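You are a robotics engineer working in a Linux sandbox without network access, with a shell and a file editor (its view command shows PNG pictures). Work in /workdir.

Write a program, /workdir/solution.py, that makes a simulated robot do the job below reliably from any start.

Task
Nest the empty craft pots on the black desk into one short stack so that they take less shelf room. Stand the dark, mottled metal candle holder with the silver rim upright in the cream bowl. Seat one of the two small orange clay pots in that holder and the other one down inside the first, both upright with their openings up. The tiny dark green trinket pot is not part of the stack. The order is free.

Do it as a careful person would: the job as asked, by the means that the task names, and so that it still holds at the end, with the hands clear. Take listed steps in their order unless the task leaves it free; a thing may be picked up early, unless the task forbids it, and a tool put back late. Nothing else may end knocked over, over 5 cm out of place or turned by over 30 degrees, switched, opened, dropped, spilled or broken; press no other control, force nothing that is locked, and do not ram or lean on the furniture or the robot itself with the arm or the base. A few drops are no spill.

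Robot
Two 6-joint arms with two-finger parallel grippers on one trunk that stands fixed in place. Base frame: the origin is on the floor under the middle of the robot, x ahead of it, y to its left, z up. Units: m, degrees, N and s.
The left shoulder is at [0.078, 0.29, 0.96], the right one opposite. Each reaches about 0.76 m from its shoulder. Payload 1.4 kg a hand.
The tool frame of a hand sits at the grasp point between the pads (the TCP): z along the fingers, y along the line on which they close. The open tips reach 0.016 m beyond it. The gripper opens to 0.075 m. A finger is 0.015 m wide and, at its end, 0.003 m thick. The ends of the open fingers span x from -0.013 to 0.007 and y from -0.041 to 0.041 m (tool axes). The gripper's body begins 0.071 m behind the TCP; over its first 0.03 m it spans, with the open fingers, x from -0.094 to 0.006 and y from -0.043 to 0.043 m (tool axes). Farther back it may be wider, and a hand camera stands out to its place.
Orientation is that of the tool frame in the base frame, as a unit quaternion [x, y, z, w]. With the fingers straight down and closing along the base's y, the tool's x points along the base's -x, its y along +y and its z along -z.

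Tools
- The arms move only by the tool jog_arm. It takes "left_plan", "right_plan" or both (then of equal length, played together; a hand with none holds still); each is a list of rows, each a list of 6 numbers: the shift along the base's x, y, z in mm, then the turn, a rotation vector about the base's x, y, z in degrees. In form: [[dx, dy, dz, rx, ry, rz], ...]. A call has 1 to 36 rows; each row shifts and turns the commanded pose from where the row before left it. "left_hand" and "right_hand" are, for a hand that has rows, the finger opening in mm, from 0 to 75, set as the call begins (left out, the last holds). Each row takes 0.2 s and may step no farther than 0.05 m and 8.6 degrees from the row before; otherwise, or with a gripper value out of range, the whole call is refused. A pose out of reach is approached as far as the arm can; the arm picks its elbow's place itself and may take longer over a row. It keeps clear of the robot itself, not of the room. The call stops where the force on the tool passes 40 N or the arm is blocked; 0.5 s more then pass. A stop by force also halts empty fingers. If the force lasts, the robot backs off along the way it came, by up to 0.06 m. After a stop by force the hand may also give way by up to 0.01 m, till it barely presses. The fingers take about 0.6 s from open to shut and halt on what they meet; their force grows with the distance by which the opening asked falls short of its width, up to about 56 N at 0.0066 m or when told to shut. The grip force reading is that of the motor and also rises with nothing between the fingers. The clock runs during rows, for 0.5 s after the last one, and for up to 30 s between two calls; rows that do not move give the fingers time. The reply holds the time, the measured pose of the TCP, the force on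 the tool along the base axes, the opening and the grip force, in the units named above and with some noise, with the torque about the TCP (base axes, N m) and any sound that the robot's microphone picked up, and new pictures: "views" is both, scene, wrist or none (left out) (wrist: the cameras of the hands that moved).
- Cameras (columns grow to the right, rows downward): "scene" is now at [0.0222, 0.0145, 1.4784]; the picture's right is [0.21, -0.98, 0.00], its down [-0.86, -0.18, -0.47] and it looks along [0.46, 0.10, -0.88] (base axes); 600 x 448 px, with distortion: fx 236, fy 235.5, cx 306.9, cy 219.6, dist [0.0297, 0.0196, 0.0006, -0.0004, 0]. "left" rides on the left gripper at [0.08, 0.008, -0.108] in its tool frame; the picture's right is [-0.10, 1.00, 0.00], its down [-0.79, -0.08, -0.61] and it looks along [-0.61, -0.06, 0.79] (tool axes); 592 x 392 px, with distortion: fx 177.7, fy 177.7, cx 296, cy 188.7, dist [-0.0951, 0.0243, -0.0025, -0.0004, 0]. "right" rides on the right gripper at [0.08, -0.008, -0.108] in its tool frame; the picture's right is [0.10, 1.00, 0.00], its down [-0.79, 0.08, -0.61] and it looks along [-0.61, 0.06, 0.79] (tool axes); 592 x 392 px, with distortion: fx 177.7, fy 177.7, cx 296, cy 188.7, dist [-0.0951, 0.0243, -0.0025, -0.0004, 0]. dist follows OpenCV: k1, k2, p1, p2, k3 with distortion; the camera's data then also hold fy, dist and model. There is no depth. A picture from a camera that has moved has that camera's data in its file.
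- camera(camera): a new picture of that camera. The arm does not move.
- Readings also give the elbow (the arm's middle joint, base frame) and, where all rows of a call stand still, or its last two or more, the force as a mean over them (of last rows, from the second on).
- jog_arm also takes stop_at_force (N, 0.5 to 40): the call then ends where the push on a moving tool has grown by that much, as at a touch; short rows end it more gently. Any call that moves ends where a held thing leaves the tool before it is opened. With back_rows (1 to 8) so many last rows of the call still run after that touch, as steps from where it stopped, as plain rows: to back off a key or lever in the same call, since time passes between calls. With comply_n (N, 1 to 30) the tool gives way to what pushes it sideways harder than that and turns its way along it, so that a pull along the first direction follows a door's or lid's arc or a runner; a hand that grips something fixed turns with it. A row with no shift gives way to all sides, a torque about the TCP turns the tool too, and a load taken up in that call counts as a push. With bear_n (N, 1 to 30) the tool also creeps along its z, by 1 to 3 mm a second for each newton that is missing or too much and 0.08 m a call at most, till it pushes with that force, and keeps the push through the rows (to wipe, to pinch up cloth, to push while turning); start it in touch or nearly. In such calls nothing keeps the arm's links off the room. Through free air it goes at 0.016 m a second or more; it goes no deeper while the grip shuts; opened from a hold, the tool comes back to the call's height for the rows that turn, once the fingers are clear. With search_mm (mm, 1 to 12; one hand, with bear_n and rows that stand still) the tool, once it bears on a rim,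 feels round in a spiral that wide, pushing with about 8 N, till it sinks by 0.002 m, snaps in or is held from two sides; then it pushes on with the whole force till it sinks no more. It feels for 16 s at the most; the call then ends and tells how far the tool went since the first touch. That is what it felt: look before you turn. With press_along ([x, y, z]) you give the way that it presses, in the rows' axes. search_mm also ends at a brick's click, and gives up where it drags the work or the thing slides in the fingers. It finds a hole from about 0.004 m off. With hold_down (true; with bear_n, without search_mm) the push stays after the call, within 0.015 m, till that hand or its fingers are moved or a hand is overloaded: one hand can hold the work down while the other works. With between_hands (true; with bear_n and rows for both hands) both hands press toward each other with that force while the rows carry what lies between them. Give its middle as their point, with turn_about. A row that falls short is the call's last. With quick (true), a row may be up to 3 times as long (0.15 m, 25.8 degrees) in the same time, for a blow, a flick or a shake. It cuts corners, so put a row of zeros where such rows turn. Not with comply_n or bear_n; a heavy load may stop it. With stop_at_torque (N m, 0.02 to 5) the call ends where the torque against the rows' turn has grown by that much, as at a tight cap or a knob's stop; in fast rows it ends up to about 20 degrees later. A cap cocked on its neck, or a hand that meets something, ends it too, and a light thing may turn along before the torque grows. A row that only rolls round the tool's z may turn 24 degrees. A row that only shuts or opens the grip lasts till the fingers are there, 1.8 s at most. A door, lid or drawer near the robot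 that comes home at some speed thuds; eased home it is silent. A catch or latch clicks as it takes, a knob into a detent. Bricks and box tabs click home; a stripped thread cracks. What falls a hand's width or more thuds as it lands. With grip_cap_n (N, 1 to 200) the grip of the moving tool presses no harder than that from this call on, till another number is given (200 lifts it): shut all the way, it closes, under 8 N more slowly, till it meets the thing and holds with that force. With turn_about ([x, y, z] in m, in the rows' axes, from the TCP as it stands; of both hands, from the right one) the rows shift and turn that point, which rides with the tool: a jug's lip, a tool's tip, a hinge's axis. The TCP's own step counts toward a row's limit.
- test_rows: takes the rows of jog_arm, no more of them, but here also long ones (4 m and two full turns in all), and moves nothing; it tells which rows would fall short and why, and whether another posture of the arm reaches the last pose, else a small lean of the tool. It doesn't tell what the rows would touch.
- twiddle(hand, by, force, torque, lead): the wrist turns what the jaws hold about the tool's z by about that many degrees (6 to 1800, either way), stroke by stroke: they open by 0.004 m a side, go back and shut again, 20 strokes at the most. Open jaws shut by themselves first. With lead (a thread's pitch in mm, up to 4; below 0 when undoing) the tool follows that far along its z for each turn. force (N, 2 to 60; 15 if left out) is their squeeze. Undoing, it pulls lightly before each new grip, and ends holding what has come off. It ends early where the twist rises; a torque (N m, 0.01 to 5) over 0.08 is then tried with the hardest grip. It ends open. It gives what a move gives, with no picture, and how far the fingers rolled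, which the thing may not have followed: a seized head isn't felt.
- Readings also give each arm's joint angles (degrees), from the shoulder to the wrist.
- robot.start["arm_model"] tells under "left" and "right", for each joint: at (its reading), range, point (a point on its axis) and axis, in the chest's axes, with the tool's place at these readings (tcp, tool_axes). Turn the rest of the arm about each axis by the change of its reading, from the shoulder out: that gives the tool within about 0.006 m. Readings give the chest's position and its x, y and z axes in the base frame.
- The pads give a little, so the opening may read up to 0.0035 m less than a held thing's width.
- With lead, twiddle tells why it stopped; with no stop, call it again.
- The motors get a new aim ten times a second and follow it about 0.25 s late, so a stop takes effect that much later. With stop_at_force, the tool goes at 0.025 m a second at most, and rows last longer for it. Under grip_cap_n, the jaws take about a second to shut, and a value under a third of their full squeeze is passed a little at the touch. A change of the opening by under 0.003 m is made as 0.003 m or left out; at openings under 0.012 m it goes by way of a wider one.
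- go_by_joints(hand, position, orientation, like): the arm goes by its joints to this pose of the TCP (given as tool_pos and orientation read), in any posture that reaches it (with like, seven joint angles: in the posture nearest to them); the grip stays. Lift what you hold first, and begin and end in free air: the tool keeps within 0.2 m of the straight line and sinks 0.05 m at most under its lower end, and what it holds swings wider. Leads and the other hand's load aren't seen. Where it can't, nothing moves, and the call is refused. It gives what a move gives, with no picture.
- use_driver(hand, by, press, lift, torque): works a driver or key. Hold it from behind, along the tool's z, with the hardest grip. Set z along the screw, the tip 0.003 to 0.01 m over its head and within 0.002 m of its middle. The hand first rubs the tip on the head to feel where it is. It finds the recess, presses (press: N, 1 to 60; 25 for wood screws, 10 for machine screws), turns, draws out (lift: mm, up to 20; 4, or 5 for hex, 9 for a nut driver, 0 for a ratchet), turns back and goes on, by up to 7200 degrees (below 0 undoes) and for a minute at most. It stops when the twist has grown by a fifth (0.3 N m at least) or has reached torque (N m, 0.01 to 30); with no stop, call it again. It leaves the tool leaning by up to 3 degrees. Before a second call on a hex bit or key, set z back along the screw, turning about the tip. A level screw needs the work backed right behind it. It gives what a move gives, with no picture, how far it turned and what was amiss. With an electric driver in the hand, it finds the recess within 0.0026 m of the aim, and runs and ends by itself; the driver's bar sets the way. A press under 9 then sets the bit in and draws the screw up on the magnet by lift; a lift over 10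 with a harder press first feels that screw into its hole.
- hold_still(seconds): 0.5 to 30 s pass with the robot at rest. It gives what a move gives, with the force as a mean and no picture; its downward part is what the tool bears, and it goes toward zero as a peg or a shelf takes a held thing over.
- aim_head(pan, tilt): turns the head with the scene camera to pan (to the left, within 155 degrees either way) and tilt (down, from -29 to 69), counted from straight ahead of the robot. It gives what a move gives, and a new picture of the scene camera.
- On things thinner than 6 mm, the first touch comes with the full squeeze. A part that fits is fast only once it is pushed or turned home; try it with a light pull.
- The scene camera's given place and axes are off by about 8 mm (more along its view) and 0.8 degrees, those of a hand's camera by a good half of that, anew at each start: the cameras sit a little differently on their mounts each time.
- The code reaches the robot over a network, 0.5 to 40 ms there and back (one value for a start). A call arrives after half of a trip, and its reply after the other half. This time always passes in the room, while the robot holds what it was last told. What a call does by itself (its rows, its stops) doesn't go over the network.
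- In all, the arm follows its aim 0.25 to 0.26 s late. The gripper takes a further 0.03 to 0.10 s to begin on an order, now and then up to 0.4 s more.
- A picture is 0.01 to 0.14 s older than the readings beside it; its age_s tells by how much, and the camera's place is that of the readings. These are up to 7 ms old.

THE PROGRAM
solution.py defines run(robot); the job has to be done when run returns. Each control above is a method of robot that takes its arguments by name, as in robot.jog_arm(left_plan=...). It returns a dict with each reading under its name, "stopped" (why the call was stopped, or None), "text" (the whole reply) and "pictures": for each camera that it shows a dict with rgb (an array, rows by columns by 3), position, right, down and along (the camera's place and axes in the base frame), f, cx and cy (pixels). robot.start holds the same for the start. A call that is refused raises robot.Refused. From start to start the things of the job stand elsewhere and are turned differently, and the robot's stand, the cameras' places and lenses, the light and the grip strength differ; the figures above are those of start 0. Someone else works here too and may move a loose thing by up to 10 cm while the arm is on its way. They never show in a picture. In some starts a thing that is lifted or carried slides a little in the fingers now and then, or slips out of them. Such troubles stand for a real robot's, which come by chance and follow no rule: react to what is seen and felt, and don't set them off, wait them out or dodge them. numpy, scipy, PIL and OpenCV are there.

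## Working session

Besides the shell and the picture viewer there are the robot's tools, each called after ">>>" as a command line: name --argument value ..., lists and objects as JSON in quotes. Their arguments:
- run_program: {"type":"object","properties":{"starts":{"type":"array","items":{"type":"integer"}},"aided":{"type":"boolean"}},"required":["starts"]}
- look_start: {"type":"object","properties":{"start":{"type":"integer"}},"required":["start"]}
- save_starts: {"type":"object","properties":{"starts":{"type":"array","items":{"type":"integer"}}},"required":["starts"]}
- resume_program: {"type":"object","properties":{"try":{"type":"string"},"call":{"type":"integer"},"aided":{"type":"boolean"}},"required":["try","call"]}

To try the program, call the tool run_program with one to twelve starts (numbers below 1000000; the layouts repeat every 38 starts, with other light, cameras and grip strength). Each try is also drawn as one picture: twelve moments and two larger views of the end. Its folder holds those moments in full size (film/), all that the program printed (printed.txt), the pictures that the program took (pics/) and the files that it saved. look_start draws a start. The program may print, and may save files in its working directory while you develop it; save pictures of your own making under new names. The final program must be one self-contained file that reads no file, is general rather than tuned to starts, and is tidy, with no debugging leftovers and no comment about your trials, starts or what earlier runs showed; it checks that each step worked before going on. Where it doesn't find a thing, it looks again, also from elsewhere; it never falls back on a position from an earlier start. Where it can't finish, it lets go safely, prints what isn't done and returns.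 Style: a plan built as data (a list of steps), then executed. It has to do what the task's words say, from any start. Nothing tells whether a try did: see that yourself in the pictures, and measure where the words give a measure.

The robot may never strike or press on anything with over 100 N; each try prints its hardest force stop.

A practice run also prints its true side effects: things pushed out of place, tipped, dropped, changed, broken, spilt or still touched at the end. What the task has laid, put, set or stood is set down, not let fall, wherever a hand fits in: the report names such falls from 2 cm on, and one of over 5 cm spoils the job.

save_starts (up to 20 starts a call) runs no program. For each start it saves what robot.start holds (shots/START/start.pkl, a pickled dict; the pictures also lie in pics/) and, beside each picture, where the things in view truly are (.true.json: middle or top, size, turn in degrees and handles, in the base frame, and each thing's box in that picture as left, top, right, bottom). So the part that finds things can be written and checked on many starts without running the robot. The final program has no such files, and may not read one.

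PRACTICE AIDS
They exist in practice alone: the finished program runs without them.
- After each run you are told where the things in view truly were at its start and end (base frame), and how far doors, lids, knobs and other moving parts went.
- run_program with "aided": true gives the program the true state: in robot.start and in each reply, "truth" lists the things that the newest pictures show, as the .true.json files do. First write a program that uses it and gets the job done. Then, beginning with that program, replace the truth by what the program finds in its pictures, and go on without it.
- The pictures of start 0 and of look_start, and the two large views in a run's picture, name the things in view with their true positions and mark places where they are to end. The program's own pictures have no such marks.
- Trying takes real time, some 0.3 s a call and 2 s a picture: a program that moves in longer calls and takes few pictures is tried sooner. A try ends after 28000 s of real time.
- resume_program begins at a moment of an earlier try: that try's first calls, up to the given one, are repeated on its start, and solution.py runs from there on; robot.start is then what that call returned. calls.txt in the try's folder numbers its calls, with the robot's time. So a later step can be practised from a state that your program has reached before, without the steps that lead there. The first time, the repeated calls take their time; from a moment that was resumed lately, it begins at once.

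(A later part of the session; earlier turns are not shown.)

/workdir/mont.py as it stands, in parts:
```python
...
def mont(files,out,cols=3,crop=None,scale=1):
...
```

```bash
cd /workdir && ls && cat src/a_vision.py
```

```text
cam.py
collect.py
ds.py
fit0.py
fits.pkl
kin.py
lay.py
mont.py
ov.py
pics
runs
shots
solution.py
src
start0
t1.py
t2.py
t3.py
t4.py
t5.py
t6.py
t7.py
t8.py
v
"""Nest two clay pots in the candle holder and stand the holder in the bowl.

The head camera maps the desk.  The hands' cameras then fit the things'
outlines, which gives both where a thing is and how far the hand truly is from
its reading.  The job is a list of steps; each one is checked by eye, and the
list is made anew from a fresh map whenever a step fails.
"""
from dataclasses import dataclass, field, replace

import cv2
import numpy as np
from scipy.spatial.transform import Rotation

DESK = 0.74
UP = np.array([0.0, 0.0, 1.0])


# ---------------------------------------------------------------- geometry

def unit(v):
    return v / max(np.linalg.norm(v), 1e-9)


def turn(rotvec):
    return Rotation.from_rotvec(rotvec).as_matrix()


def rotvec(matrix):
    return Rotation.from_matrix(matrix).as_rotvec()


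def swing(a, b):
    """The shortest turn, as a rotation vector, that takes direction a to b."""
    normal = np.cross(a, b)
    size = np.linalg.norm(normal)
    return np.arctan2(size, a @ b) * (normal / size if size > 1e-9 else np.array([1.0, 0, 0]))


def angle(a, b):
    return np.degrees(np.linalg.norm(swing(a, b)))


def heading(degrees):
    return np.array([np.cos(np.radians(degrees)), np.sin(np.radians(degrees)), 0.0])


def apart(a, b):
    return np.hypot(a[0] - b[0], a[1] - b[1])


def grid(*axes):
    return np.stack(np.meshgrid(*axes, indexing="ij"), -1).reshape(-1, len(axes))


def ring(radius, height, count=36):
    t = np.linspace(0, 2 * np.pi, count, endpoint=False)
    return np.c_[radius * np.cos(t), radius * np.sin(t), np.full(count, height)]


def attitude(yaw, tilt, roll=0.0):
    """Tool axes with the fingers leaning from straight down toward heading yaw."""
    return Rotation.from_euler("ZYZ", [yaw, 180 - tilt, roll], degrees=True).as_matrix()


# ------------------------------------------------------------------ things

@dataclass(frozen=True)
class Shape:
    """A round thing; its outline is given by rings (radius, height over the foot)."""
    radius: float
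    height: float
    foot: float
    seat: float
    cue: str
    solids: tuple
    mouth: tuple = None


POT = Shape(0.027, 0.047, 0.017, 0.014, "red",
            (((0.0267, 0.046), (0.0265, 0.036)), ((0.0233, 0.036), (0.017, 0.0))))
HOLDER = Shape(0.042, 0.062, 0.042, 0.004, "dark",
               (((0.0417, 0.0616), (0.0415, 0.0)),), (0.0386, 0.062))
BOWL = Shape(0.064, 0.043, 0.046, 0.005, "light", (), (0.0642, 0.042))
TRINKET = Shape(0.026, 0.052, 0.026, 0.0, "dark",
                (((0.014, 0.0), (0.024, 0.012), (0.026, 0.022), (0.019, 0.035), (0.006, 0.046)),))


@dataclass(eq=False)
class Thing:
    name: str
    shape: Shape
    pos: np.ndarray
    axis: np.ndarray = field(default_factory=UP.copy)
    on: "Thing" = None

    def points(self, local):
        return np.asarray(local) @ turn(swing(UP, self.axis)).T + self.pos

    def at(self, height):
        return self.pos + height * self.axis

    @property
    def top(self):
        return self.at(self.shape.height)

    @property
    def root(self):
        return self.on.root if self.on else self

    def hides(self, points, eye):
        """Which of the points this thing's wall or floor hides from the eye."""
        shape = self.shape
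        rays = points[:, None] + np.linspace(0.004, 1, 120)[:, None] * (eye - points)[:, None] - self.pos
        height = rays @ self.axis
        across = np.linalg.norm(rays - height[..., None] * self.axis, axis=2)
        level = (height > 0) & (height < shape.height + 0.002)
        inside = across < shape.foot + (shape.radius - shape.foot) * np.minimum(1, 1.3 * height / shape.height)
        from_outside = (level & ~inside).any(1) | (height[:, 0] < 0)
        return (level & inside).any(1) & from_outside


# ------------------------------------------------------------------ vision

class View:
    """A picture, its camera, and the cues in which the things stand out."""

    def __init__(self, picture):
        self.rgb = np.asarray(picture["rgb"], np.float32)
        self.pos = np.array(picture["position"], float)
        axes = np.array([picture["right"], picture["down"], picture["along"]], float).T
        self.rot = Rotation.from_matrix(axes).as_matrix()
        self.lens = np.array([[picture["f"], 0, picture["cx"]],
                              [0, picture.get("fy", picture["f"]), picture["cy"]], [0, 0, 1]], float)
        self.dist = np.array(picture.get("dist", np.zeros(5)), float)
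        soft = cv2.GaussianBlur(self.rgb, (0, 0), 0.7)
        light = np.sqrt(soft.mean(2) + 10) / 4.5
        redness = (soft[..., 0] - soft[..., 1]) / (soft[..., 0] + soft[..., 1] + 20)
        self.cues = {"light": light, "dark": -light, "red": 3 * np.clip(redness, 0.03, 0.3)}
        self.free = np.zeros(light.shape, np.float32)
        self.free[4:-4, 4:-4] = 1

    def pixels(self, points):
        local = (np.asarray(points) - self.pos) @ self.rot
        depth = np.maximum(local[..., 2], 0.25 * np.linalg.norm(local, axis=-1))
        x, y = local[..., 0] / depth, local[..., 1] / depth
        k1, k2, p1, p2, k3 = self.dist
        r = x * x + y * y
        gain = 1 + r * (k1 + r * (k2 + r * k3))
        bent = np.stack([x * gain + 2 * p1 * x * y + p2 * (r + 2 * x * x),
                         y * gain + p1 * (r + 2 * y * y) + 2 * p2 * x * y], -1)
        return bent * self.lens.diagonal()[:2] + self.lens[:2, 2]

    def ray(self, pixel):
        flat = cv2.undistortPointsIter(np.array([[pixel]], float), self.lens, self.dist, None, None, (3, 40, 1e-6))
        return unit(self.rot @ np.append(flat.ravel(), 1))

    def on_level(self, pixel, z):
        ray = self.ray(pixel)
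        return self.pos + ray * (z - self.pos[2]) / min(ray[2], -0.05)

    @staticmethod
    def sample(image, pixels):
        pixels = np.atleast_2d(pixels).astype(np.float32)
        flat = pixels.reshape(len(pixels), -1, 2)
        values = cv2.remap(image, flat[..., 0], flat[..., 1], cv2.INTER_LINEAR)
        return values.reshape(pixels.shape[:-1] + image.shape[2:])

    def cover(self, points):
        """Leave out of all fits what lies behind these points' hull."""
        cv2.fillConvexPoly(self.free, cv2.convexHull(self.pixels(points).astype(np.int32)), 0)

    def hull(self, thing, rings):
        local = np.vstack([ring(*r) for r in rings])
        pixels = self.pixels(thing.points(local)).astype(np.float32)
        order = cv2.convexHull(pixels, returnPoints=False).ravel()
        return local[order], pixels[order]

    def outline(self, thing, others=(), count=48):
        """Visible points of the outline in the thing's frame, their outward normals
        in the picture, and the share of the outline that they make up."""
        shape = thing.shape
        loops = [self.hull(thing, rings) for rings in shape.solids]
        alike = [self.hull(o, rings)[1] for o in others if o.shape is shape for rings in shape.solids]
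        solids = [pixels for _, pixels in loops]
        if shape.mouth:
            loops.append(self.hull(thing, [shape.mouth]))
        points, normals, total = [], [], 0
        for index, (local, pixels) in enumerate(loops):
            steps = np.roll(pixels, -1, 0) - pixels
            lengths = np.linalg.norm(steps, axis=1) + 1e-9
            ends = np.cumsum(lengths)
            along = (np.arange(count) + 0.5) / count * ends[-1]
            side = np.searchsorted(ends, along)
            part = (1 - (ends[side] - along) / lengths[side])[:, None]
            spots = local[side] + part * (np.roll(local, -1, 0) - local)[side]
            seen = (pixels[side] + part * steps[side]).tolist()

            def clear_of(polygon, margin):
                return np.array([cv2.pointPolygonTest(polygon, p, True) < -margin for p in seen])

            keep = np.ones(count, bool)
            if index < len(solids):
                for polygon in solids[:index] + solids[index + 1:]:
                    keep &= clear_of(polygon, 0.7)
                if shape.mouth:
                    keep &= spots[:, 2] < shape.mouth[1] - 0.004
            total += keep.sum()
            for polygon in alike:
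                keep &= clear_of(polygon, 2.0)
            points.append(spots[keep])
            normals.append((steps[side][:, ::-1] * [1, -1] / lengths[side, None])[keep])
        points, normals = np.vstack(points), np.vstack(normals)
        if len(points):
            world = thing.points(points)
            keep = self.sample(self.free, self.pixels(world)) > 0.99
            for other in others:
                keep &= ~other.hides(world, self.pos)
            points, normals = points[keep], normals[keep]
        return points, normals, len(points) / max(total, 1)

    def edges(self, cue, pixels, normals, reach):
        """The nearest strong edge along each normal, and how clear it is (0 to 1)."""
        offsets = np.arange(-reach - 1, reach + 1.01, 0.5)
        values = self.sample(self.cues[cue], pixels[:, None] + offsets[:, None] * normals[:, None])
        falls, offsets = values[:, :-4] - values[:, 4:], offsets[2:-2]
        best = np.argmax(falls * np.exp(-0.5 * (offsets / reach) ** 2), 1)
        inner = np.clip(best, 1, len(offsets) - 2)
        a, b, c = (falls[np.arange(len(pixels)), inner + k] for k in (-1, 0, 1))
        shift = offsets[inner] + 0.5 * np.clip(0.5 * (a - c) / np.minimum(a - 2 * b + c, -1e-6), -1, 1)
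        return pixels + shift[:, None] * normals, np.clip(b / 0.18, 0, 1) * (best == inner)

    def contrast(self, cue, pixels, normals, width=1.5):
        """For each outline (a row of pixels), how well the cue falls off across it."""
        image = self.cues[cue]
        fall = self.sample(image, pixels - width * normals) - self.sample(image, pixels + width * normals)
        return (np.tanh(fall / 0.15) * self.sample(self.free, pixels)).mean(-1)


@dataclass
class Match:
    """Points of a thing's outline and the picture's edges that go with them."""
    points: np.ndarray
    normals: np.ndarray
    edges: np.ndarray
    weights: np.ndarray
    share: float

    @classmethod
    def of(cls, view, thing, others, reach):
        points, normals, share = view.outline(thing, others)
        if len(points) < 8:
            return None
        pixels = view.pixels(thing.points(points))
        return cls(points, normals, *view.edges(thing.shape.cue, pixels, normals, reach), share)

    def misses(self, view, world):
        return ((view.pixels(world) - self.edges) * self.normals).sum(1)

    def quality(self, view, thing):
        return float(np.mean(self.weights * (np.abs(self.misses(view, thing.points(self.points))) < 1.2)))

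    def slopes(self, view, thing):
        world = thing.points(self.points)
        misses = self.misses(view, world)
        slopes = np.array([self.misses(view, world + 1e-5 * e) - misses for e in np.eye(3)]).T / 1e-5
        return world, misses, slopes


def nudge(thing, step):
    """Shift a thing and turn it about its middle."""
    middle = thing.at(thing.shape.height / 2) + step[:3]
    thing.axis = turn(step[3:]) @ thing.axis
    thing.pos = middle - thing.axis * thing.shape.height / 2


def deviation(thing, guess):
    half = thing.shape.height / 2
    return np.r_[thing.at(half) - guess.at(half), swing(guess.axis, thing.axis)]


def snap(view, guess, others, shift, lean, reaches=(5, 3, 2, 2)):
    """Fit one thing to the edges near its guessed outline; gives it, its match and quality."""
    thing = replace(guess)
    stiffness = 1 / np.r_[np.broadcast_to(shift, 3), np.full(3, np.radians(lean))] ** 2
    for reach in reaches:
        match = Match.of(view, thing, others, reach)
        if match is None:
            return thing, None, 0.0
        for _ in range(2):
            world, misses, slopes = match.slopes(view, thing)
            jacobian = np.c_[slopes, np.cross(world - thing.at(thing.shape.height / 2), slopes)]
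            weighted = jacobian.T * (match.weights / (1 + (misses / (0.35 * reach)) ** 2))
            nudge(thing, -np.linalg.solve(weighted @ jacobian + np.diag(stiffness),
                                          weighted @ misses + stiffness * deviation(thing, guess)))
    return thing, match, match.quality(view, thing)


def spot(view, guess, others, span, lean=4.0):
    """Look for a thing within span pixels of its guessed place, nearer or farther too."""
    points, normals, share = view.outline(guess, others, 28)
    if share < 0.2:
        return guess, None, 0.0
    middle = guess.at(guess.shape.height / 2)
    centre, pixels = view.pixels(middle), view.pixels(guess.points(points))
    shifts = grid(*[np.arange(-span, span + 1, 2.0)] * 2)
    scales = np.exp(np.linspace(-1, 1, 5) * min(0.18, 0.04 + span / 200))
    scores = np.array([view.contrast(guess.shape.cue, centre + (pixels - centre) * k + shifts[:, None], normals)
                       for k in scales]) - 0.08 * (shifts ** 2).sum(1) / span ** 2
    k, s = np.unravel_index(scores.argmax(), scores.shape)
    moved = view.pos + view.ray(centre + shifts[s]) * np.linalg.norm(middle - view.pos) / scales[k]
    return snap(view, replace(guess, pos=guess.pos + moved - middle), others, 0.02, lean)
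```

```bash
cd /workdir && cat src/b_hand.py
```

```text
# -------------------------------------------------------------------- hands

TIP = 0.016
FINGER_Z = (-0.060, -0.026, -0.018, -0.010, -0.002, 0.006, 0.014)
FINGER_THICK = (0.027, 0.0134, 0.0099, 0.0071, 0.0058, 0.0043, 0.0029)
HAND_DOUBT = np.r_[0.012, 0.012, 0.006, np.radians([3, 3, 3])]
STILL = [0.0] * 6


class Setback(Exception):
    """A step did not go as planned."""


def finger(sign, opening, margin=0.0):
    """Corners of one finger, a wedge that flares away from the camera (tool frame)."""
    corners = []
    for z, thick, back in ((TIP + margin, 0.003, 0.009), (-0.010, 0.007, 0.022), (-0.066, 0.029, 0.088)):
        corners += [[x, sign * (opening / 2 + y), z] for x in (0.007, -back) for y in (-margin, thick + margin)]
    return np.array(corners)


class Hand:
    """One arm.  Its poses are true ones in the map: the reading plus the error seen by its camera."""

    def __init__(self, robot, side):
        self.robot, self.side = robot, side
        self.sign = 1 if side == "left" else -1
        self.reply = robot.start
        points = np.array(robot.start["arm_model"][side]["point"]) + robot.start["chest position"]
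        self.base = np.r_[points[0][:2], points[1][2]]
        self.shift, self.twist, self.mount = np.zeros(3), np.eye(3), np.zeros(3)
        self.doubt = np.diag(HAND_DOUBT ** 2)
        self.goal = self.seen_from = self.reading()
        self.load = self.grip = None

    def reading(self):
        return (np.array(self.reply[f"{self.side}_tool_pos"], float),
                Rotation.from_quat(self.reply[f"{self.side}_orientation"]).as_matrix())

    @property
    def pos(self):
        return self.reading()[0] + self.shift

    @property
    def rot(self):
        return self.reading()[1] @ self.twist

    @property
    def opening(self):
        return self.reply[f"{self.side}_opening"]

    def bearing(self, point):
        return np.degrees(np.arctan2(point[1] - self.base[1], point[0] - self.base[0]))

    def reaches(self, pos, rot, spare=0.008):
        """Whether the arm gets to this pose with some room left in every joint."""
        pos, rot = pos - self.shift, rot @ self.twist.T
        wrist = pos - rot @ [0.0446, 0, 0.1663]
        out = heading(self.bearing(wrist))
        pitch = np.arctan2(rot[2, 2], rot[:, 2] @ out)
        pitch -= 2 * np.pi * (pitch > np.pi / 2)
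        ahead = apart(wrist, self.base) - 0.074 * np.cos(pitch) - 0.020
        above = wrist[2] - 0.074 * np.sin(pitch) - self.base[2]
        upper, lower, stretch = 0.264, 0.2522, np.hypot(ahead, above)
        if ahead < 0.05 or not 0.16 < stretch < upper + lower - spare:
            return False
        bend = np.arccos((stretch ** 2 - upper ** 2 - lower ** 2) / (2 * upper * lower))
        rise = np.arctan2(above, ahead) + np.arctan2(lower * np.sin(bend), upper + lower * np.cos(bend))
        wrist_pitch = np.degrees(rise - bend - pitch) - 13.8
        rolled = angle(rot[:, 0], np.sin(pitch) * out - np.cos(pitch) * UP)
        return abs(wrist_pitch) < 85 - 400 * spare and rolled < 114 and abs(rot[:, 2] @ np.cross(UP, out)) < 0.9

    # -- moving

    def jog(self, rows, **options):
        if "opening" in options:
            options[f"{self.side}_hand"] = float(np.clip(options.pop("opening") * 1000, 0, 75))
        self.reply = self.robot.jog_arm(**{f"{self.side}_plan": rows}, **options)
        if self.reply["stopped"] or "out of reach" in self.reply["text"]:
            self.goal = self.reading()
        if self.reply["stopped"]:
            raise Setback(f"the {self.side} arm stopped: {self.reply['stopped']}")

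    def go(self, pos, rot, pace=0.025, **options):
        """Swing round the shoulder to a pose, by at most pace metres a row."""
        ends = (self.goal, (pos - self.shift, rot @ self.twist.T))
        polar = np.array([[apart(p, self.base), self.bearing(p), p[2]] for p, _ in ends])
        first, last = (turn(-UP * np.radians(b)) @ r for (_, r), b in zip(ends, polar[:, 1]))
        spin = rotvec(last @ first.T)
        slewed = np.radians(abs(polar[1, 1] - polar[0, 1]))
        way = np.hypot(np.linalg.norm((polar[1] - polar[0])[::2]), slewed * polar[:, 0].max())
        count = int(max(way, 0.25 * (np.linalg.norm(spin) + slewed)) / pace) + 1
        shares = np.linspace(0, 1, count + 1)
        if count > 3:
            shares = np.r_[0, 0.3, np.arange(1, count), count - 0.3, count] / count
        poses = []
        for share in shares:
            radius, bearing, z = polar[0] + share * (polar[1] - polar[0])
            poses.append((np.r_[(self.base + radius * heading(bearing))[:2], z],
                          turn(UP * np.radians(bearing)) @ turn(share * spin) @ first))
        rows = [self.row(a, b) for a, b in zip(poses, poses[1:])] + [STILL]
        self.goal = ends[1]
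        for start in range(0, len(rows), 36):
            self.jog(rows[start:start + 36], **options)

    @staticmethod
    def row(a, b):
        return np.r_[(b[0] - a[0]) * 1000, np.degrees(rotvec(b[1] @ a[1].T))].tolist()

    def settle(self, within, tries=5, axes=(1, 1, 1)):
        """Make up for friction and sag until the reading is within so much of the goal."""
        for _ in range(tries):
            row = np.array(self.row(self.reading(), self.goal)) * np.r_[axes, 1, 1, 1]
            miss = np.linalg.norm(row[:3]) / 1000
            if miss < within:
                return True
            row *= min(0.9, 0.012 / miss, 3 / max(np.linalg.norm(row[3:]), 0.1))
            self.jog([row.tolist(), STILL])
        return np.linalg.norm((self.reading()[0] - self.goal[0]) * axes) < within

    def reach(self, pos, rot, within, pace=0.025, **options):
        self.go(pos, rot, pace, **options)
        return self.settle(within)

    def set_fingers(self, opening, **options):
        self.jog([STILL] * 4, opening=opening, **options)

    # -- seeing

    def picture(self):
        """A fresh picture, with the camera's place given in the tool frame."""
        self.reply = self.robot.jog_arm(**{f"{self.side}_plan": [STILL]}, views="wrist")
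        view = View(self.reply["pictures"][self.side])
        pos, rot = self.reading()
        view.pos, view.rot = (view.pos - pos) @ rot + self.mount, rot.T @ view.rot
        return view

    def calibrate(self):
        """Find where the camera sits from the fingers' outer edges, open and nearly shut."""
        z = np.linspace(0.013, -0.026, 16)
        shots = []
        for opening in (0.015, 0.075):
            self.set_fingers(opening)
            view = self.picture()
            view.pos -= self.mount
            for sign in (1, -1):
                y = self.opening / 2 + np.interp(z, FINGER_Z, FINGER_THICK)
                points = np.c_[np.full(len(z), 0.006), sign * y, z]
                steps = np.gradient(view.pixels(points), axis=0)
                normals = sign * steps[:, ::-1] * [1, -1] / np.linalg.norm(steps, axis=1)[:, None]
                tip = [[0.006, sign * (self.opening / 2 + 0.002), TIP]] * 3
                shots.append((view, np.vstack([points, tip]), np.vstack([normals, [[0, -1]] * 3])))
        best = np.zeros(3)
        for step, count in ((0.001, 11), (0.00025, 6)):
            offsets = best + step * grid(*[np.arange(-count, count + 1)] * 3)
            falls = []
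            for view, points, normals in shots:
                pixels = view.pixels(points - offsets[:, None])
                inner, outer = (view.sample(view.cues["dark"], pixels + k * normals) for k in (-0.9, 0.9))
                falls.append(np.tanh((inner - outer) / 0.5).mean(1))
            index = np.argmax(np.mean(falls, 0) - 150 * (offsets ** 2).sum(1))
            best = offsets[index]
        self.mount = best
        return min(fall[index] for fall in falls)

    def look(self, things, target=None, span=24):
        """Fit the things in sight and the hand's own error together; gives the things seen."""
        view = self.picture()
        for sign in (1, -1):
            corners = finger(sign, self.opening, 0.002)
            view.cover(corners[:8])
            view.cover(corners[4:])
        view.cover(grid([0.008, -0.094], [-0.045, 0.045], [-0.060, -0.10]))
        eye = view.pos, view.rot
        carried = [t for t in things if self.load and t.root is self.load]
        if carried:
            self.check_load(view, carried)

        def follow():
            view.pos, view.rot = self.pos + self.rot @ eye[0], self.rot @ eye[1]
            self.carry(things)

        follow()
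        fits = {}
        for thing in sorted(things, key=lambda t: t.pos[2]):
            offset = thing.pos - view.pos
            if thing in carried or thing.shape is TRINKET or unit(offset) @ view.rot[:, 2] < 0.45:
                continue
            if thing.on and thing.root in fits:
                moved = fits[thing.root][0].pos - thing.root.pos
                fit = spot(view, replace(thing, pos=thing.pos + moved),
                           [fits[t][0] if t in fits else replace(t, pos=t.pos + moved * (t.root is thing.root))
                            for t in things if t is not thing], 10)
            else:
                fit = spot(view, thing, [t for t in things if t is not thing], span)
            wanted = target is not None and thing.root is target.root
            if fit[2] > 0.5 and fit[1].share > (0.2 if wanted else 0.6):
                fits[thing] = fit
        seen = self.adjust(view, follow, things, {t: fit[1] for t, fit in fits.items()}, target)
        self.last_view = view
        return seen

    def adjust(self, view, follow, things, matches, target):
        """Least squares over the hand's error and the places of the matched things."""
        pos, rot = self.reading()
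        travel = np.linalg.norm(pos - self.seen_from[0]) + 0.3 * np.linalg.norm(rotvec(rot @ self.seen_from[1].T))
        doubt = self.doubt + np.diag((HAND_DOUBT * min(0.8, 0.1 + 2.5 * travel)) ** 2)
        shift, twist = self.shift, self.twist
        guesses = {t: replace(t) for t in matches}
        wanted = [t for t in matches if target is not None and t.root is target.root]
        while True:
            self.shift, self.twist = shift, twist
            for thing, guess in guesses.items():
                thing.pos, thing.axis = guess.pos, guess.axis
            follow()
            if not matches:
                return {}
            size = 6 + 6 * len(matches)
            prior = np.zeros((size, size))
            prior[:6, :6] = np.linalg.inv(doubt)
            for k, thing in enumerate(matches, 1):
                loose = 0.015 if thing in wanted else 0.005
                sigma = [loose, loose] + ([0.003] + [0.05] * 3 if thing.on else [0.0005] + [0.005] * 3)
                prior[6 * k:6 * k + 6, 6 * k:6 * k + 6] = np.diag(1 / np.square(sigma))
            for round_, tolerance in enumerate((50, 20, 3, 1.5, 1, 1, 1)):
                normal = prior.copy()
                pull = prior @ np.concatenate([self.shift - shift, rotvec(self.twist @ twist.T)]
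                                              + [deviation(t, guesses[t]) for t in matches])
                for k, thing in enumerate(matches, 1):
                    if round_ in (3, 5):
                        matches[thing] = Match.of(view, thing, [t for t in things if t is not thing], 2) \
                            or matches[thing]
                    world, misses, slopes = matches[thing].slopes(view, thing)
                    jacobian = np.zeros((len(misses), size))
                    jacobian[:, :6] = -np.c_[slopes, np.cross(world - self.pos, slopes) @ rot]
                    jacobian[:, 6 * k:6 * k + 6] = np.c_[
                        slopes, np.cross(world - thing.at(thing.shape.height / 2), slopes)]
                    weighted = jacobian.T * (0.4 * matches[thing].weights / (1 + (misses / tolerance) ** 2))
                    normal += weighted @ jacobian
                    pull += weighted @ misses
                step = -np.linalg.solve(normal, pull)
                self.shift, self.twist = self.shift + step[:3], turn(step[3:6]) @ self.twist
                for k, thing in enumerate(matches, 1):
                    nudge(thing, step[6 * k:6 * k + 6])
                follow()
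            quality = {t: match.quality(view, t) for t, match in matches.items()}
            flaws = {t: 0.45 - quality[t] if t in wanted
                     else max(0.5 - quality[t], 20 * (apart(t.pos, guesses[t].pos) - 0.012)) for t in matches}
            worst = max(flaws, key=flaws.get)
            if flaws[worst] <= 0:
                self.doubt = np.linalg.inv(normal)[:6, :6]
                self.seen_from = pos, rot
                return quality
            del matches[worst]

    # -- carrying

    def take_load(self, thing, things):
        self.load, thing.on = thing, None
        self.grip = {t: replace(t, pos=(t.pos - self.pos) @ self.rot, axis=t.axis @ self.rot)
                     for t in things if t.root is thing}

    def carry(self, things):
        for thing in things:
            if self.load and thing in self.grip:
                thing.pos = self.pos + self.rot @ self.grip[thing].pos
                thing.axis = self.rot @ self.grip[thing].axis

    def check_load(self, view, carried):
        """See how the load sits in the fingers now (the view is in the tool frame)."""
        before = self.grip[self.load]
        riders = [self.grip[t] for t in carried if t is not self.load]
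        tries = [snap(view, before, riders, 0.004, 5)]
        if tries[0][2] < 0.75:
            tries.append(spot(view, before, riders, 12, 10))
        now, _, quality = max(tries, key=lambda fit: fit[2])
        self.load_quality = quality
        if quality > 0.45:
            rotation = turn(swing(before.axis, now.axis))
            for rider in riders:
                rider.pos, rider.axis = now.pos + rotation @ (rider.pos - before.pos), rotation @ rider.axis
            self.grip[self.load] = now
```

```bash
cd /workdir && cat src/c_exp.py; cat src/z_debug.py; cat runs/006_start30/printed.txt
```

```text
def scan(view, shape, z=DESK):
    best = []
    offsets = np.c_[grid(*[np.arange(-0.05, 0.05, 0.005)] * 2), np.zeros(400)]
    for x, y in grid(np.arange(0.3, 0.95, 0.1), np.arange(-0.45, 0.6, 0.1)):
        thing = Thing("", shape, np.array([x, y, z]))
        points, normals, share = view.outline(thing, (), 28)
        if share > 0.9:
            scores = view.contrast(shape.cue, view.pixels(thing.points(points) + offsets[:, None]), normals, 1.2)
            best.append((scores.max(), thing.pos + offsets[scores.argmax()]))
    found = []
    for score, pos in sorted(best, key=lambda b: -b[0]):
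        if all(apart(pos, other) > 1.5 * shape.radius for _, other in found):
            found.append((score, pos))
    return found


def park(hand, **o):
    hand.go(np.array([0.27, 0.47 * hand.sign, 1.02]), attitude(25 * hand.sign, 25), 0.03, **o)


def tilt_for(hand, pos, z=(0.78, 0.89)):
    for tilt in range(0, 66, 2):
        if all(hand.reaches(np.r_[pos[:2], h], attitude(hand.bearing(pos), tilt), 0.015) for h in z):
            return tilt
    return 66


def pick(hand, things, thing, tilt, side=0, opening=0.075):
    def grasp():
        if thing.shape is POT:
            rot = attitude(hand.bearing(thing.pos), tilt)
            return thing.at(0.042) - rot @ [-0.001, 0, 0.006], rot
        yaw = hand.bearing(thing.pos) + side * np.degrees(0.0405 / apart(thing.pos, hand.base))
        rot = attitude(yaw, tilt)
        return thing.at(0.052) - rot @ [-0.001, -side * 0.0405, 0.005], rot
    for lift, within in ((0.10, 0.01), (0.045, 0.002), (0.0, 0.0015)):
        pos, rot = grasp()
        hand.reach(pos + UP * lift, rot, within, opening=opening, pace=0.025 if lift else 0.01)
        hand.look(things, thing, 28 if lift > 0.05 else 12)
    hand.reach(*grasp(), 0.0015)
    hand.set_fingers(0, grip_cap_n=40)
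    hand.set_fingers(0)
    print("grip", hand.opening, hand.reply[f"{hand.side}_finger_force"])
    hand.take_load(thing, things)
    pos, rot = hand.pos, hand.rot
    hand.reach(pos + UP * 0.085, rot, 0.006, pace=0.012)
    hand.look(things)


def place(hand, things, base, where=None, opening=None):
    thing = hand.load
    def pose(lift):
        foot = base.at(base.shape.seat) if base else where
        grip = hand.grip[thing]
        rot = turn(swing(hand.rot @ grip.axis, UP)) @ hand.rot
        for _ in range(2):
            pos = foot + UP * lift - rot @ grip.pos
            rot = turn(UP * np.radians(hand.bearing(pos) + 90 - np.degrees(np.arctan2(rot[1, 1], rot[0, 1])))) @ rot
        return foot + UP * lift - rot @ grip.pos, rot
    depth = base.shape.height - base.shape.seat if base else 0.0
    hand.reach(*pose(max(depth + 0.03, thing.pos[2] - (base.pos[2] if base else DESK))), 0.006, pace=0.02)
    hand.look(things, base, 28)
    hand.reach(*pose(depth + 0.012), 0.002, pace=0.012)
    hand.look(things, base, 12)
    hand.reach(*pose(depth + 0.008), 0.0015, pace=0.012)
    hand.reach(*pose(0.012), 0.002, pace=0.008)
    hand.look(things, base, 8)
    hand.go(*pose(-0.003), pace=0.006)
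    for _ in range(2):
        hand.carry(things)
        print("down: foot z", thing.pos[2].round(4), hand.reply[f"{hand.side}_ft_force"])
        hand.go(hand.goal[0] + hand.shift - UP * 0.004, hand.goal[1] @ hand.twist)
    hand.carry(things)
    print("down: foot z", thing.pos[2].round(4), hand.reply[f"{hand.side}_ft_force"])
    hand.look(things, base, 8)
    hand.set_fingers(hand.opening + 0.008)
    hand.load, thing.on = None, base
    hand.look(things, thing, 8)
    hand.reach(hand.pos + UP * 0.07, hand.rot, 0.008, pace=0.012)
    hand.look(things, thing, 12)


def run(robot):
    hands = {s: Hand(robot, s) for s in ("left", "right")}
    for hand in hands.values():
        hand.go(np.array([0.36, 0.32 * hand.sign, 1.0]), attitude(0, 40))
        print("calibrate", hand.calibrate(), hand.mount)
        park(hand)
    view = View(robot.aim_head(pan=0, tilt=52)["pictures"]["scene"])
    bowl = Thing("bowl", BOWL, scan(view, BOWL)[0][1])
    holder = Thing("holder", HOLDER, scan(view, HOLDER)[0][1])
    pots = [Thing(f"pot{i}", POT, p) for i, (_, p) in enumerate(scan(view, POT)[:2])]
    things = [bowl, holder] + pots
    print([(t.name, t.pos.round(3)) for t in things])
    def best(*ts):
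        return min(hands.values(), key=lambda h: max(apart(t.pos, h.base) for t in ts))
    for pot, base in zip(pots, [holder, pots[0]]):
        hand = best(pot, holder)
        tilt = max(10, tilt_for(hand, pot.pos), tilt_for(hand, holder.pos))
        print("==", pot.name, hand.side, tilt)
        pick(hand, things, pot, tilt)
        place(hand, things, base)
        hand.go(hand.pos + UP * 0.04, hand.rot)
        park(hand)
    hand = best(bowl, holder)
    tilt = max(10, tilt_for(hand, bowl.pos), tilt_for(hand, holder.pos))
    print("== holder", hand.side, tilt)
    pick(hand, things, holder, tilt, 1, 0.015)
    place(hand, things, bowl)
    hand.go(hand.pos + UP * 0.04, hand.rot)
    park(hand)


# ---- development hooks (not part of the final program)
import pickle as _pickle
np.set_printoptions(precision=1, suppress=True, linewidth=200)
_run, _look, _looks, _log = run, Hand.look, [], []
_NAMES = {POT: "small clay pot", HOLDER: "votive holder", BOWL: "sorting bowl"}


class _Robot:
    def __init__(self, robot):
        self._r, self.start, self.Refused, self.n = robot, robot.start, robot.Refused, 0

    def __getattr__(self, name):
        def call(**k):
            reply = getattr(self._r, name)(**k)
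            self.n += 1
            extra = [l for l in reply["text"].split("\n") if not l.startswith(("t:", "left_", "right_", "chest", "head", "left joints", "right joints", "truth"))]
            if extra or reply.get("stopped"):
                print(f"  !! call {self.n} t={reply.get('t')}", extra, reply.get("stopped"))
            _log.append((name, k, reply))
            return reply
        return call


def _debug_look(self, things, target=None, *a, **k):
    seen = _look(self, things, target, *a, **k)
    view = self.last_view
    im = cv2.resize((255 * (view.rgb / 255) ** 0.75).astype(np.uint8), None, fx=2, fy=2, interpolation=cv2.INTER_CUBIC)
    line = f"L{len(_looks):02d} c{self.robot.n} {self.side[0]} z={self.pos[2]:.3f} sh={self.shift * 1000} tw={np.degrees(rotvec(self.twist))}"
    for t in things:
        held = self.load and t.root is self.load
        points = view.outline(t, [o for o in things if o is not t])[0]
        for u in view.pixels(t.points(points)) if len(points) else ():
            cv2.circle(im, tuple(int(round(c * 2 + 0.5)) for c in u), 1, (0, 255, 255) if held else (0, 255, 0) if t in seen else (255, 0, 0), -1)
        if held and t is self.load or target is not None and t.root is target.root:
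            q = getattr(self, "load_quality", 0) if held else seen.get(t, 0)
            line += f" | {t.name}{'*' if held else ''} q{q:.2f} {(t.pos - [0, 0, DESK]) * 1000} {angle(t.axis, UP):.0f}d"
            T = [x for x in self.reply.get("truth", []) if x["name"] == _NAMES.get(t.shape)]
            if T:
                x = min(T, key=lambda x: np.linalg.norm(x["centre"] - t.at(t.shape.height / 2)))
                line += f" err{np.round((t.at(t.shape.height / 2) - x['centre']) * 1000).astype(int)} {x['tilt']}d"
    print(line + f" n{len(seen)}")
    cv2.putText(im, f"L{len(_looks):02d}", (360, 20), 0, 0.6, (255, 255, 0), 2)
    cv2.imwrite(f"look{len(_looks):02d}.jpg", im[:560, :, ::-1])
    _looks.append(1)
    return seen


Hand.look = _debug_look


def run(robot):
    try:
        _run(_Robot(robot))
    finally:
        _pickle.dump((robot.start, _log), open("log.pkl", "wb"))
calibrate 0.23705018 [-0. -0. -0.]
calibrate 0.5948206 [-0. -0.  0.]
[('bowl', array([ 0.5, -0. ,  0.7])), ('holder', array([ 0.4, -0.2,  0.7])), ('pot0', array([0.7, 0.1, 0.7])), ('pot1', array([0.4, 0. , 0.7]))]
== pot0 left 52
L00 c15 l z=0.893 sh=[ 8.3 -0.8  3.4] tw=[ 1.7 -1.  -1.4] | pot0 q1.00 [677.1 105.8  -0. ] 0d err[10 -5  0] 0d n1
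L01 c18 l z=0.830 sh=[ 9.  -1.4  3.8] tw=[ 1.7 -0.4 -0.8] | pot0 q0.98 [676.4 106.   -0. ] 0d err[ 9 -5  0] 0d n1
L02 c20 l z=0.785 sh=[ 9.2 -1.   4.4] tw=[ 2.4  0.5 -0.8] | pot0 q0.94 [677.7 105.   -0.1] 0d err[11 -6  0] 0d n1
grip 0.0524 35.7
L03 c31 l z=0.863 sh=[ 9.2 -1.   4.4] tw=[ 2.4  0.5 -0.8] | pot0* q0.96 [675.2 105.8  81.4] 1d err[10 -4  2] 1d n0
L04 c35 l z=0.868 sh=[12.9 -1.9 -1.5] tw=[ 1.  -0.2 -1. ] | holder q0.98 [ 424.6 -248.8    0.1] 0d err[13 -4  0] 0d | pot0* q1.00 [ 435.3 -253.2   86.1] 2d err[14 -6  1] 2d n1
L05 c41 l z=0.857 sh=[12.5 -1.8 -2.3] tw=[ 0.9 -0.7 -0.8] | holder q0.94 [ 425.2 -248.9    0.2] 0d err[13 -4  0] 0d | pot0* q0.93 [ 425.  -250.3   73.5] 3d err[14 -5 -1] 3d n1
L06 c51 l z=0.802 sh=[13.  -2.6 -1.1] tw=[ 1. -1. -1.] | holder q0.72 [ 423.8 -246.6    0.1] 0d err[15 -4  0] 0d | pot0* q0.37 [ 426.1 -251.1   18. ] 1d err[16 -6 -1] 5d n1
down: foot z 0.7571 [2.8, -4.1, 3.8]
down: foot z 0.7568 [1.1, -2.4, 4.9]
down: foot z 0.7565 [-0.7, -0.4, 5.4]
L07 c55 l z=0.801 sh=[12.9 -2.5 -0.6] tw=[ 1.  -1.4 -1.1] | holder q0.75 [ 423.7 -246.4    0. ] 0d err[14 -3  0] 0d | pot0* q0.36 [ 428.5 -254.3   17. ] 2d err[16 -6 -2] 4d n1
L08 c57 l z=0.804 sh=[12.6 -2.4  0.3] tw=[ 0.9 -1.8 -1.3] | holder q0.74 [ 423.9 -247.6   -0.1] 0d err[14 -4  0] 0d | pot0 q1.00 [ 429.2 -252.9   15.8] 2d err[18 -4 12] 0d n2
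L09 c61 l z=0.866 sh=[14.1 -4.9 -2.5] tw=[ 0.6 -0.1 -1.2] | holder q0.95 [ 419.  -238.8    0.1] 0d err[16 -7  0] 0d | pot0 q0.00 [ 429.2 -252.9   15.8] 2d err[ 25 -16  12] 0d n1
== pot1 right 10
L10 c66 r z=0.889 sh=[20.9  0.5 -1.2] tw=[ 0.9 -0.7 -2.3] | pot1 q1.00 [386.2  11.8   0. ] 0d err[19 -3  1] 0d n2
L11 c69 r z=0.833 sh=[20.7  0.4 -1.2] tw=[ 1.2 -0.6 -2.3] | pot1 q0.98 [385.7  12.    0. ] 0d err[19 -3  1] 0d n2
L12 c72 r z=0.788 sh=[19.7  0.4 -0.4] tw=[ 1.  -0.5 -2.5] | pot1 q0.89 [385.2  12.4  -0.1] 0d err[18 -3  0] 0d n2
grip 0.0524 35.5
L13 c83 r z=0.874 sh=[20.1  1.4 -0.6] tw=[ 1.  -0.4 -2.4] | pot1* q1.00 [387.7  14.4  84.4] 1d err[20  0 -1] 0d n1
L14 c86 r z=0.892 sh=[21.2 -3.1  1.6] tw=[ 0.3 -0.8 -3.6] | holder q0.69 [ 423.1 -237.3   -0. ] 0d err[20 -5  0] 0d | pot0 q0.83 [ 420.1 -242.2   17.9] 1d err[16 -6 14] 0d | pot1* q0.78 [ 425.1 -256.1  105.4] 3d err[19 -4  2] 1d n3
L15 c89 r z=0.865 sh=[21.5 -4.6  2.8] tw=[ 0.  -0.5 -3.4] | holder q0.70 [ 423.6 -236.9   -0.1] 0d err[21 -5  0] 0d | pot0 q0.82 [ 419.4 -241.4   16.9] 2d err[15 -5 13] 0d | pot1* q0.54 [ 414.2 -247.5   82.6] 4d err[15 -5  6] 4d n3
L16 c94 r z=0.827 sh=[21.  -4.2  2.3] tw=[-0.3 -0.3 -3.4] | holder q0.63 [ 423.6 -237.8   -0.1] 0d err[21 -6  0] 0d | pot0 q0.76 [ 421.  -240.3   17.4] 2d err[15 -6 14] 0d | pot1* q0.64 [ 414.7 -242.7   46. ] 2d err[10 -9  6] 7d n3
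down: foot z 0.7762 [-3.7, -2.4, 9.3]
down: foot z 0.7761 [-2.0, -1.2, 10.1]
down: foot z 0.7759 [-3.1, -1.9, 13.1]
L17 c98 r z=0.817 sh=[21.6 -4.5  2.3] tw=[-0.4 -0.2 -3.4] | holder q0.73 [ 424.1 -236.4   -0.1] 0d err[21 -4  0] 0d | pot0 q0.00 [ 421.  -240.3   17.4] 2d err[ 12  -6 -13] 7d | pot1* q0.59 [ 413.8 -240.3   39.1] 1d err[ 6 -7  9] 7d n2
L18 c100 r z=0.807 sh=[21.1 -4.   2.3] tw=[-0.4 -0.1 -3.2] | holder q0.66 [ 425.4 -239.1   -0.1] 0d err[21 -4  0] 0d | pot0 q0.00 [ 421.  -240.3   17.4] 2d err[ 10  -4 -13] 7d | pot1 q0.86 [ 415.8 -242.5   38.2] 1d err[ 5 -7  8] 7d n2
L19 c102 r z=0.869 sh=[20.6 -4.5  1.8] tw=[-0.2 -0.1 -3.1] | holder q0.68 [ 423.4 -239.6   -0.1] 0d err[19 -4  0] 0d | pot0 q0.00 [ 421.  -240.3   17.4] 2d err[ 9 -5 14] 0d | pot1 q0.82 [ 419.4 -242.5   39.8] 2d err[10 -7  9] 7d n3
== holder right 22
L20 c106 r z=0.896 sh=[21.  -3.7  2.6] tw=[ 0.1 -0.5 -3.3] | holder q0.76 [ 423.7 -240.    -0.2] 0d err[20 -5  0] 0d | pot0 q0.88 [ 424.8 -237.2   17.4] 1d err[13 -2 14] 0d | pot1 q0.93 [ 418.9 -239.9   40. ] 2d err[ 9 -4 10] 7d n4
L21 c109 r z=0.841 sh=[20.9 -4.2  3.5] tw=[ 0.1 -0.5 -3.5] | holder q0.79 [ 425.1 -240.3   -0.2] 0d err[21 -5  0] 0d | pot0 q0.87 [ 423.8 -238.8   16.3] 2d err[12 -4 13] 0d | pot1 q0.80 [ 418.1 -239.6   38.6] 3d err[ 8 -4  8] 7d n4
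L22 c116 r z=0.794 sh=[21.4 -4.5  3.3] tw=[-0.1 -0.7 -3.4] | holder q0.87 [ 426.6 -240.4   -0.1] 0d err[23 -5  0] 0d | pot0 q0.00 [ 423.8 -238.8   16.3] 2d err[11 -2 13] 0d | pot1 q0.80 [ 411.2 -238.1   38. ] 3d err[ 0 -1  7] 6d n2
grip 0.0022 51.6
L23 c126 r z=0.877 sh=[21.3 -4.5  3.1] tw=[ 0.  -0.4 -3.5] | holder* q0.93 [ 420.8 -238.7   83. ] 1d err[22 -4  2] 1d n1
L24 c128 r z=0.883 sh=[20.8 -4.8  0.5] tw=[ 0.1 -0.7 -3.5] | bowl q1.00 [543.8 -31.    0.1] 0d err[19 -5  0] 0d | holder* q0.82 [542.9 -33.   87.4] 2d err[21 -5 -1] 1d n1
L25 c134 r z=0.847 sh=[20.8 -4.9 -0.2] tw=[-0.1 -0.5 -3.6] | bowl q0.97 [544.4 -30.9   0.2] 0d err[19 -5  0] 0d | holder* q0.78 [553.2 -30.5  48.4] 1d err[30 -5 -5] 2d n1
L26 c140 r z=0.818 sh=[20.6 -4.7  0.1] tw=[-0.  -0.5 -3.6] | bowl q1.00 [544.7 -31.5   0.2] 0d err[20 -6  0] 0d | holder* q0.69 [544.8 -30.   19.5] 1d err[30 -5 -4] 2d n1
down: foot z 0.7488 [-4.6, -3.0, 0.4]
down: foot z 0.7479 [-3.9, -2.8, 0.7]
down: foot z 0.7466 [-1.2, -0.7, 2.7]
L27 c144 r z=0.805 sh=[20.9 -4.7  0.5] tw=[ 0.3 -0.7 -3.4] | bowl q0.97 [543.3 -31.3   0.1] 0d err[19 -5  0] 0d | holder* q0.76 [551.8 -29.1   6.3] 1d err[31 -5 -6] 3d n1
L28 c146 r z=0.803 sh=[21.  -4.3  0.6] tw=[ 0.3 -0.7 -3.1] | bowl q1.00 [543.  -30.8   0.1] 0d err[19 -5  0] 0d | holder q0.00 [551.8 -29.1   6.3] 1d err[28 -4 -3] 2d | pot0 q0.00 [548.3 -28.4  22.7] 3d err[16 -4 10] 2d | pot1 q0.79 [535.6 -34.1  43.4] 4d err[ 4 -7  5] 4d n2
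L29 c148 r z=0.865 sh=[21.4 -3.6 -0.5] tw=[ 0.3 -0.9 -2.9] | bowl q0.98 [542.7 -29.9   0.1] 0d err[20 -4  0] 0d | holder q0.55 [542.5 -33.8  10.3] 2d err[23 -9  1] 7d | pot0 q0.00 [548.3 -28.4  22.7] 3d err[18 -5 11] 7d | pot1 q0.90 [542.3 -34.1  43.3] 4d err[11 -8  5] 6d n3
```

View /workdir/runs/006_start30/film.png

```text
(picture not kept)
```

```bash
cd /workdir && cat mont.py; python3 -c "
from mont import mont
import glob
fs=sorted(glob.glob('runs/006_start30/look*.jpg'))
import cv2
print(cv2.imread(fs[0]).shape)
mont([fs[i] for i in (2,3,5,6,8,9,15,16,17,18,19,20)],'v/a.png',3,(300,60,900,460),0.8)
"; cat shots/30/pics/000_scene.true.json | head -80
```

```text
import sys
from PIL import Image,ImageDraw
def mont(files,out,cols=3,crop=None,scale=1):
    ims=[Image.open(f).convert('RGB') if isinstance(f,str) else Image.fromarray(f) for f in files]
    if crop: ims=[i.crop(crop) for i in ims]
    if scale!=1: ims=[i.resize((int(i.width*scale),int(i.height*scale)),Image.BICUBIC) for i in ims]
    w=max(i.width for i in ims);h=max(i.height for i in ims)
    W=Image.new('RGB',(w*cols,h*((len(ims)+cols-1)//cols)))
    for k,i in enumerate(ims):
        W.paste(i,((k%cols)*w,(k//cols)*h))
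        if isinstance(files[k],str): ImageDraw.Draw(W).text(((k%cols)*w+2,(k//cols)*h+2),files[k].split('/')[-1],fill=(255,255,0))
    W.save(out)
if __name__=='__main__':
    mont(sys.argv[3:],sys.argv[1],int(sys.argv[2]))
(560, 1184, 3)
{"time_s": 0.0, "things": [{"name": "votive holder", "centre": [0.412, -0.245, 0.771], "size": [0.084, 0.084, 0.062], "yaw": 125.0, "tilt": 0, "foot_top_z": [0.74, 0.802], "box": [342, 222, 376, 258]}, {"name": "sorting bowl", "centre": [0.525, -0.026, 0.762], "size": [0.128, 0.122, 0.043], "yaw": -90.0, "tilt": 0, "foot_top_z": [0.74, 0.783], "box": [253, 203, 297, 241]}, {"name": "small clay pot", "centre": [0.367, 0.015, 0.763], "size": [0.054, 0.047, 0.047], "yaw": 9.0, "tilt": 0, "foot_top_z": [0.74, 0.787], "box": [258, 262, 279, 284]}, {"name": "small clay pot", "centre": [0.667, 0.111, 0.763], "size": [0.054, 0.047, 0.047], "yaw": 12.0, "tilt": 0, "foot_top_z": [0.74, 0.787]}]}
```

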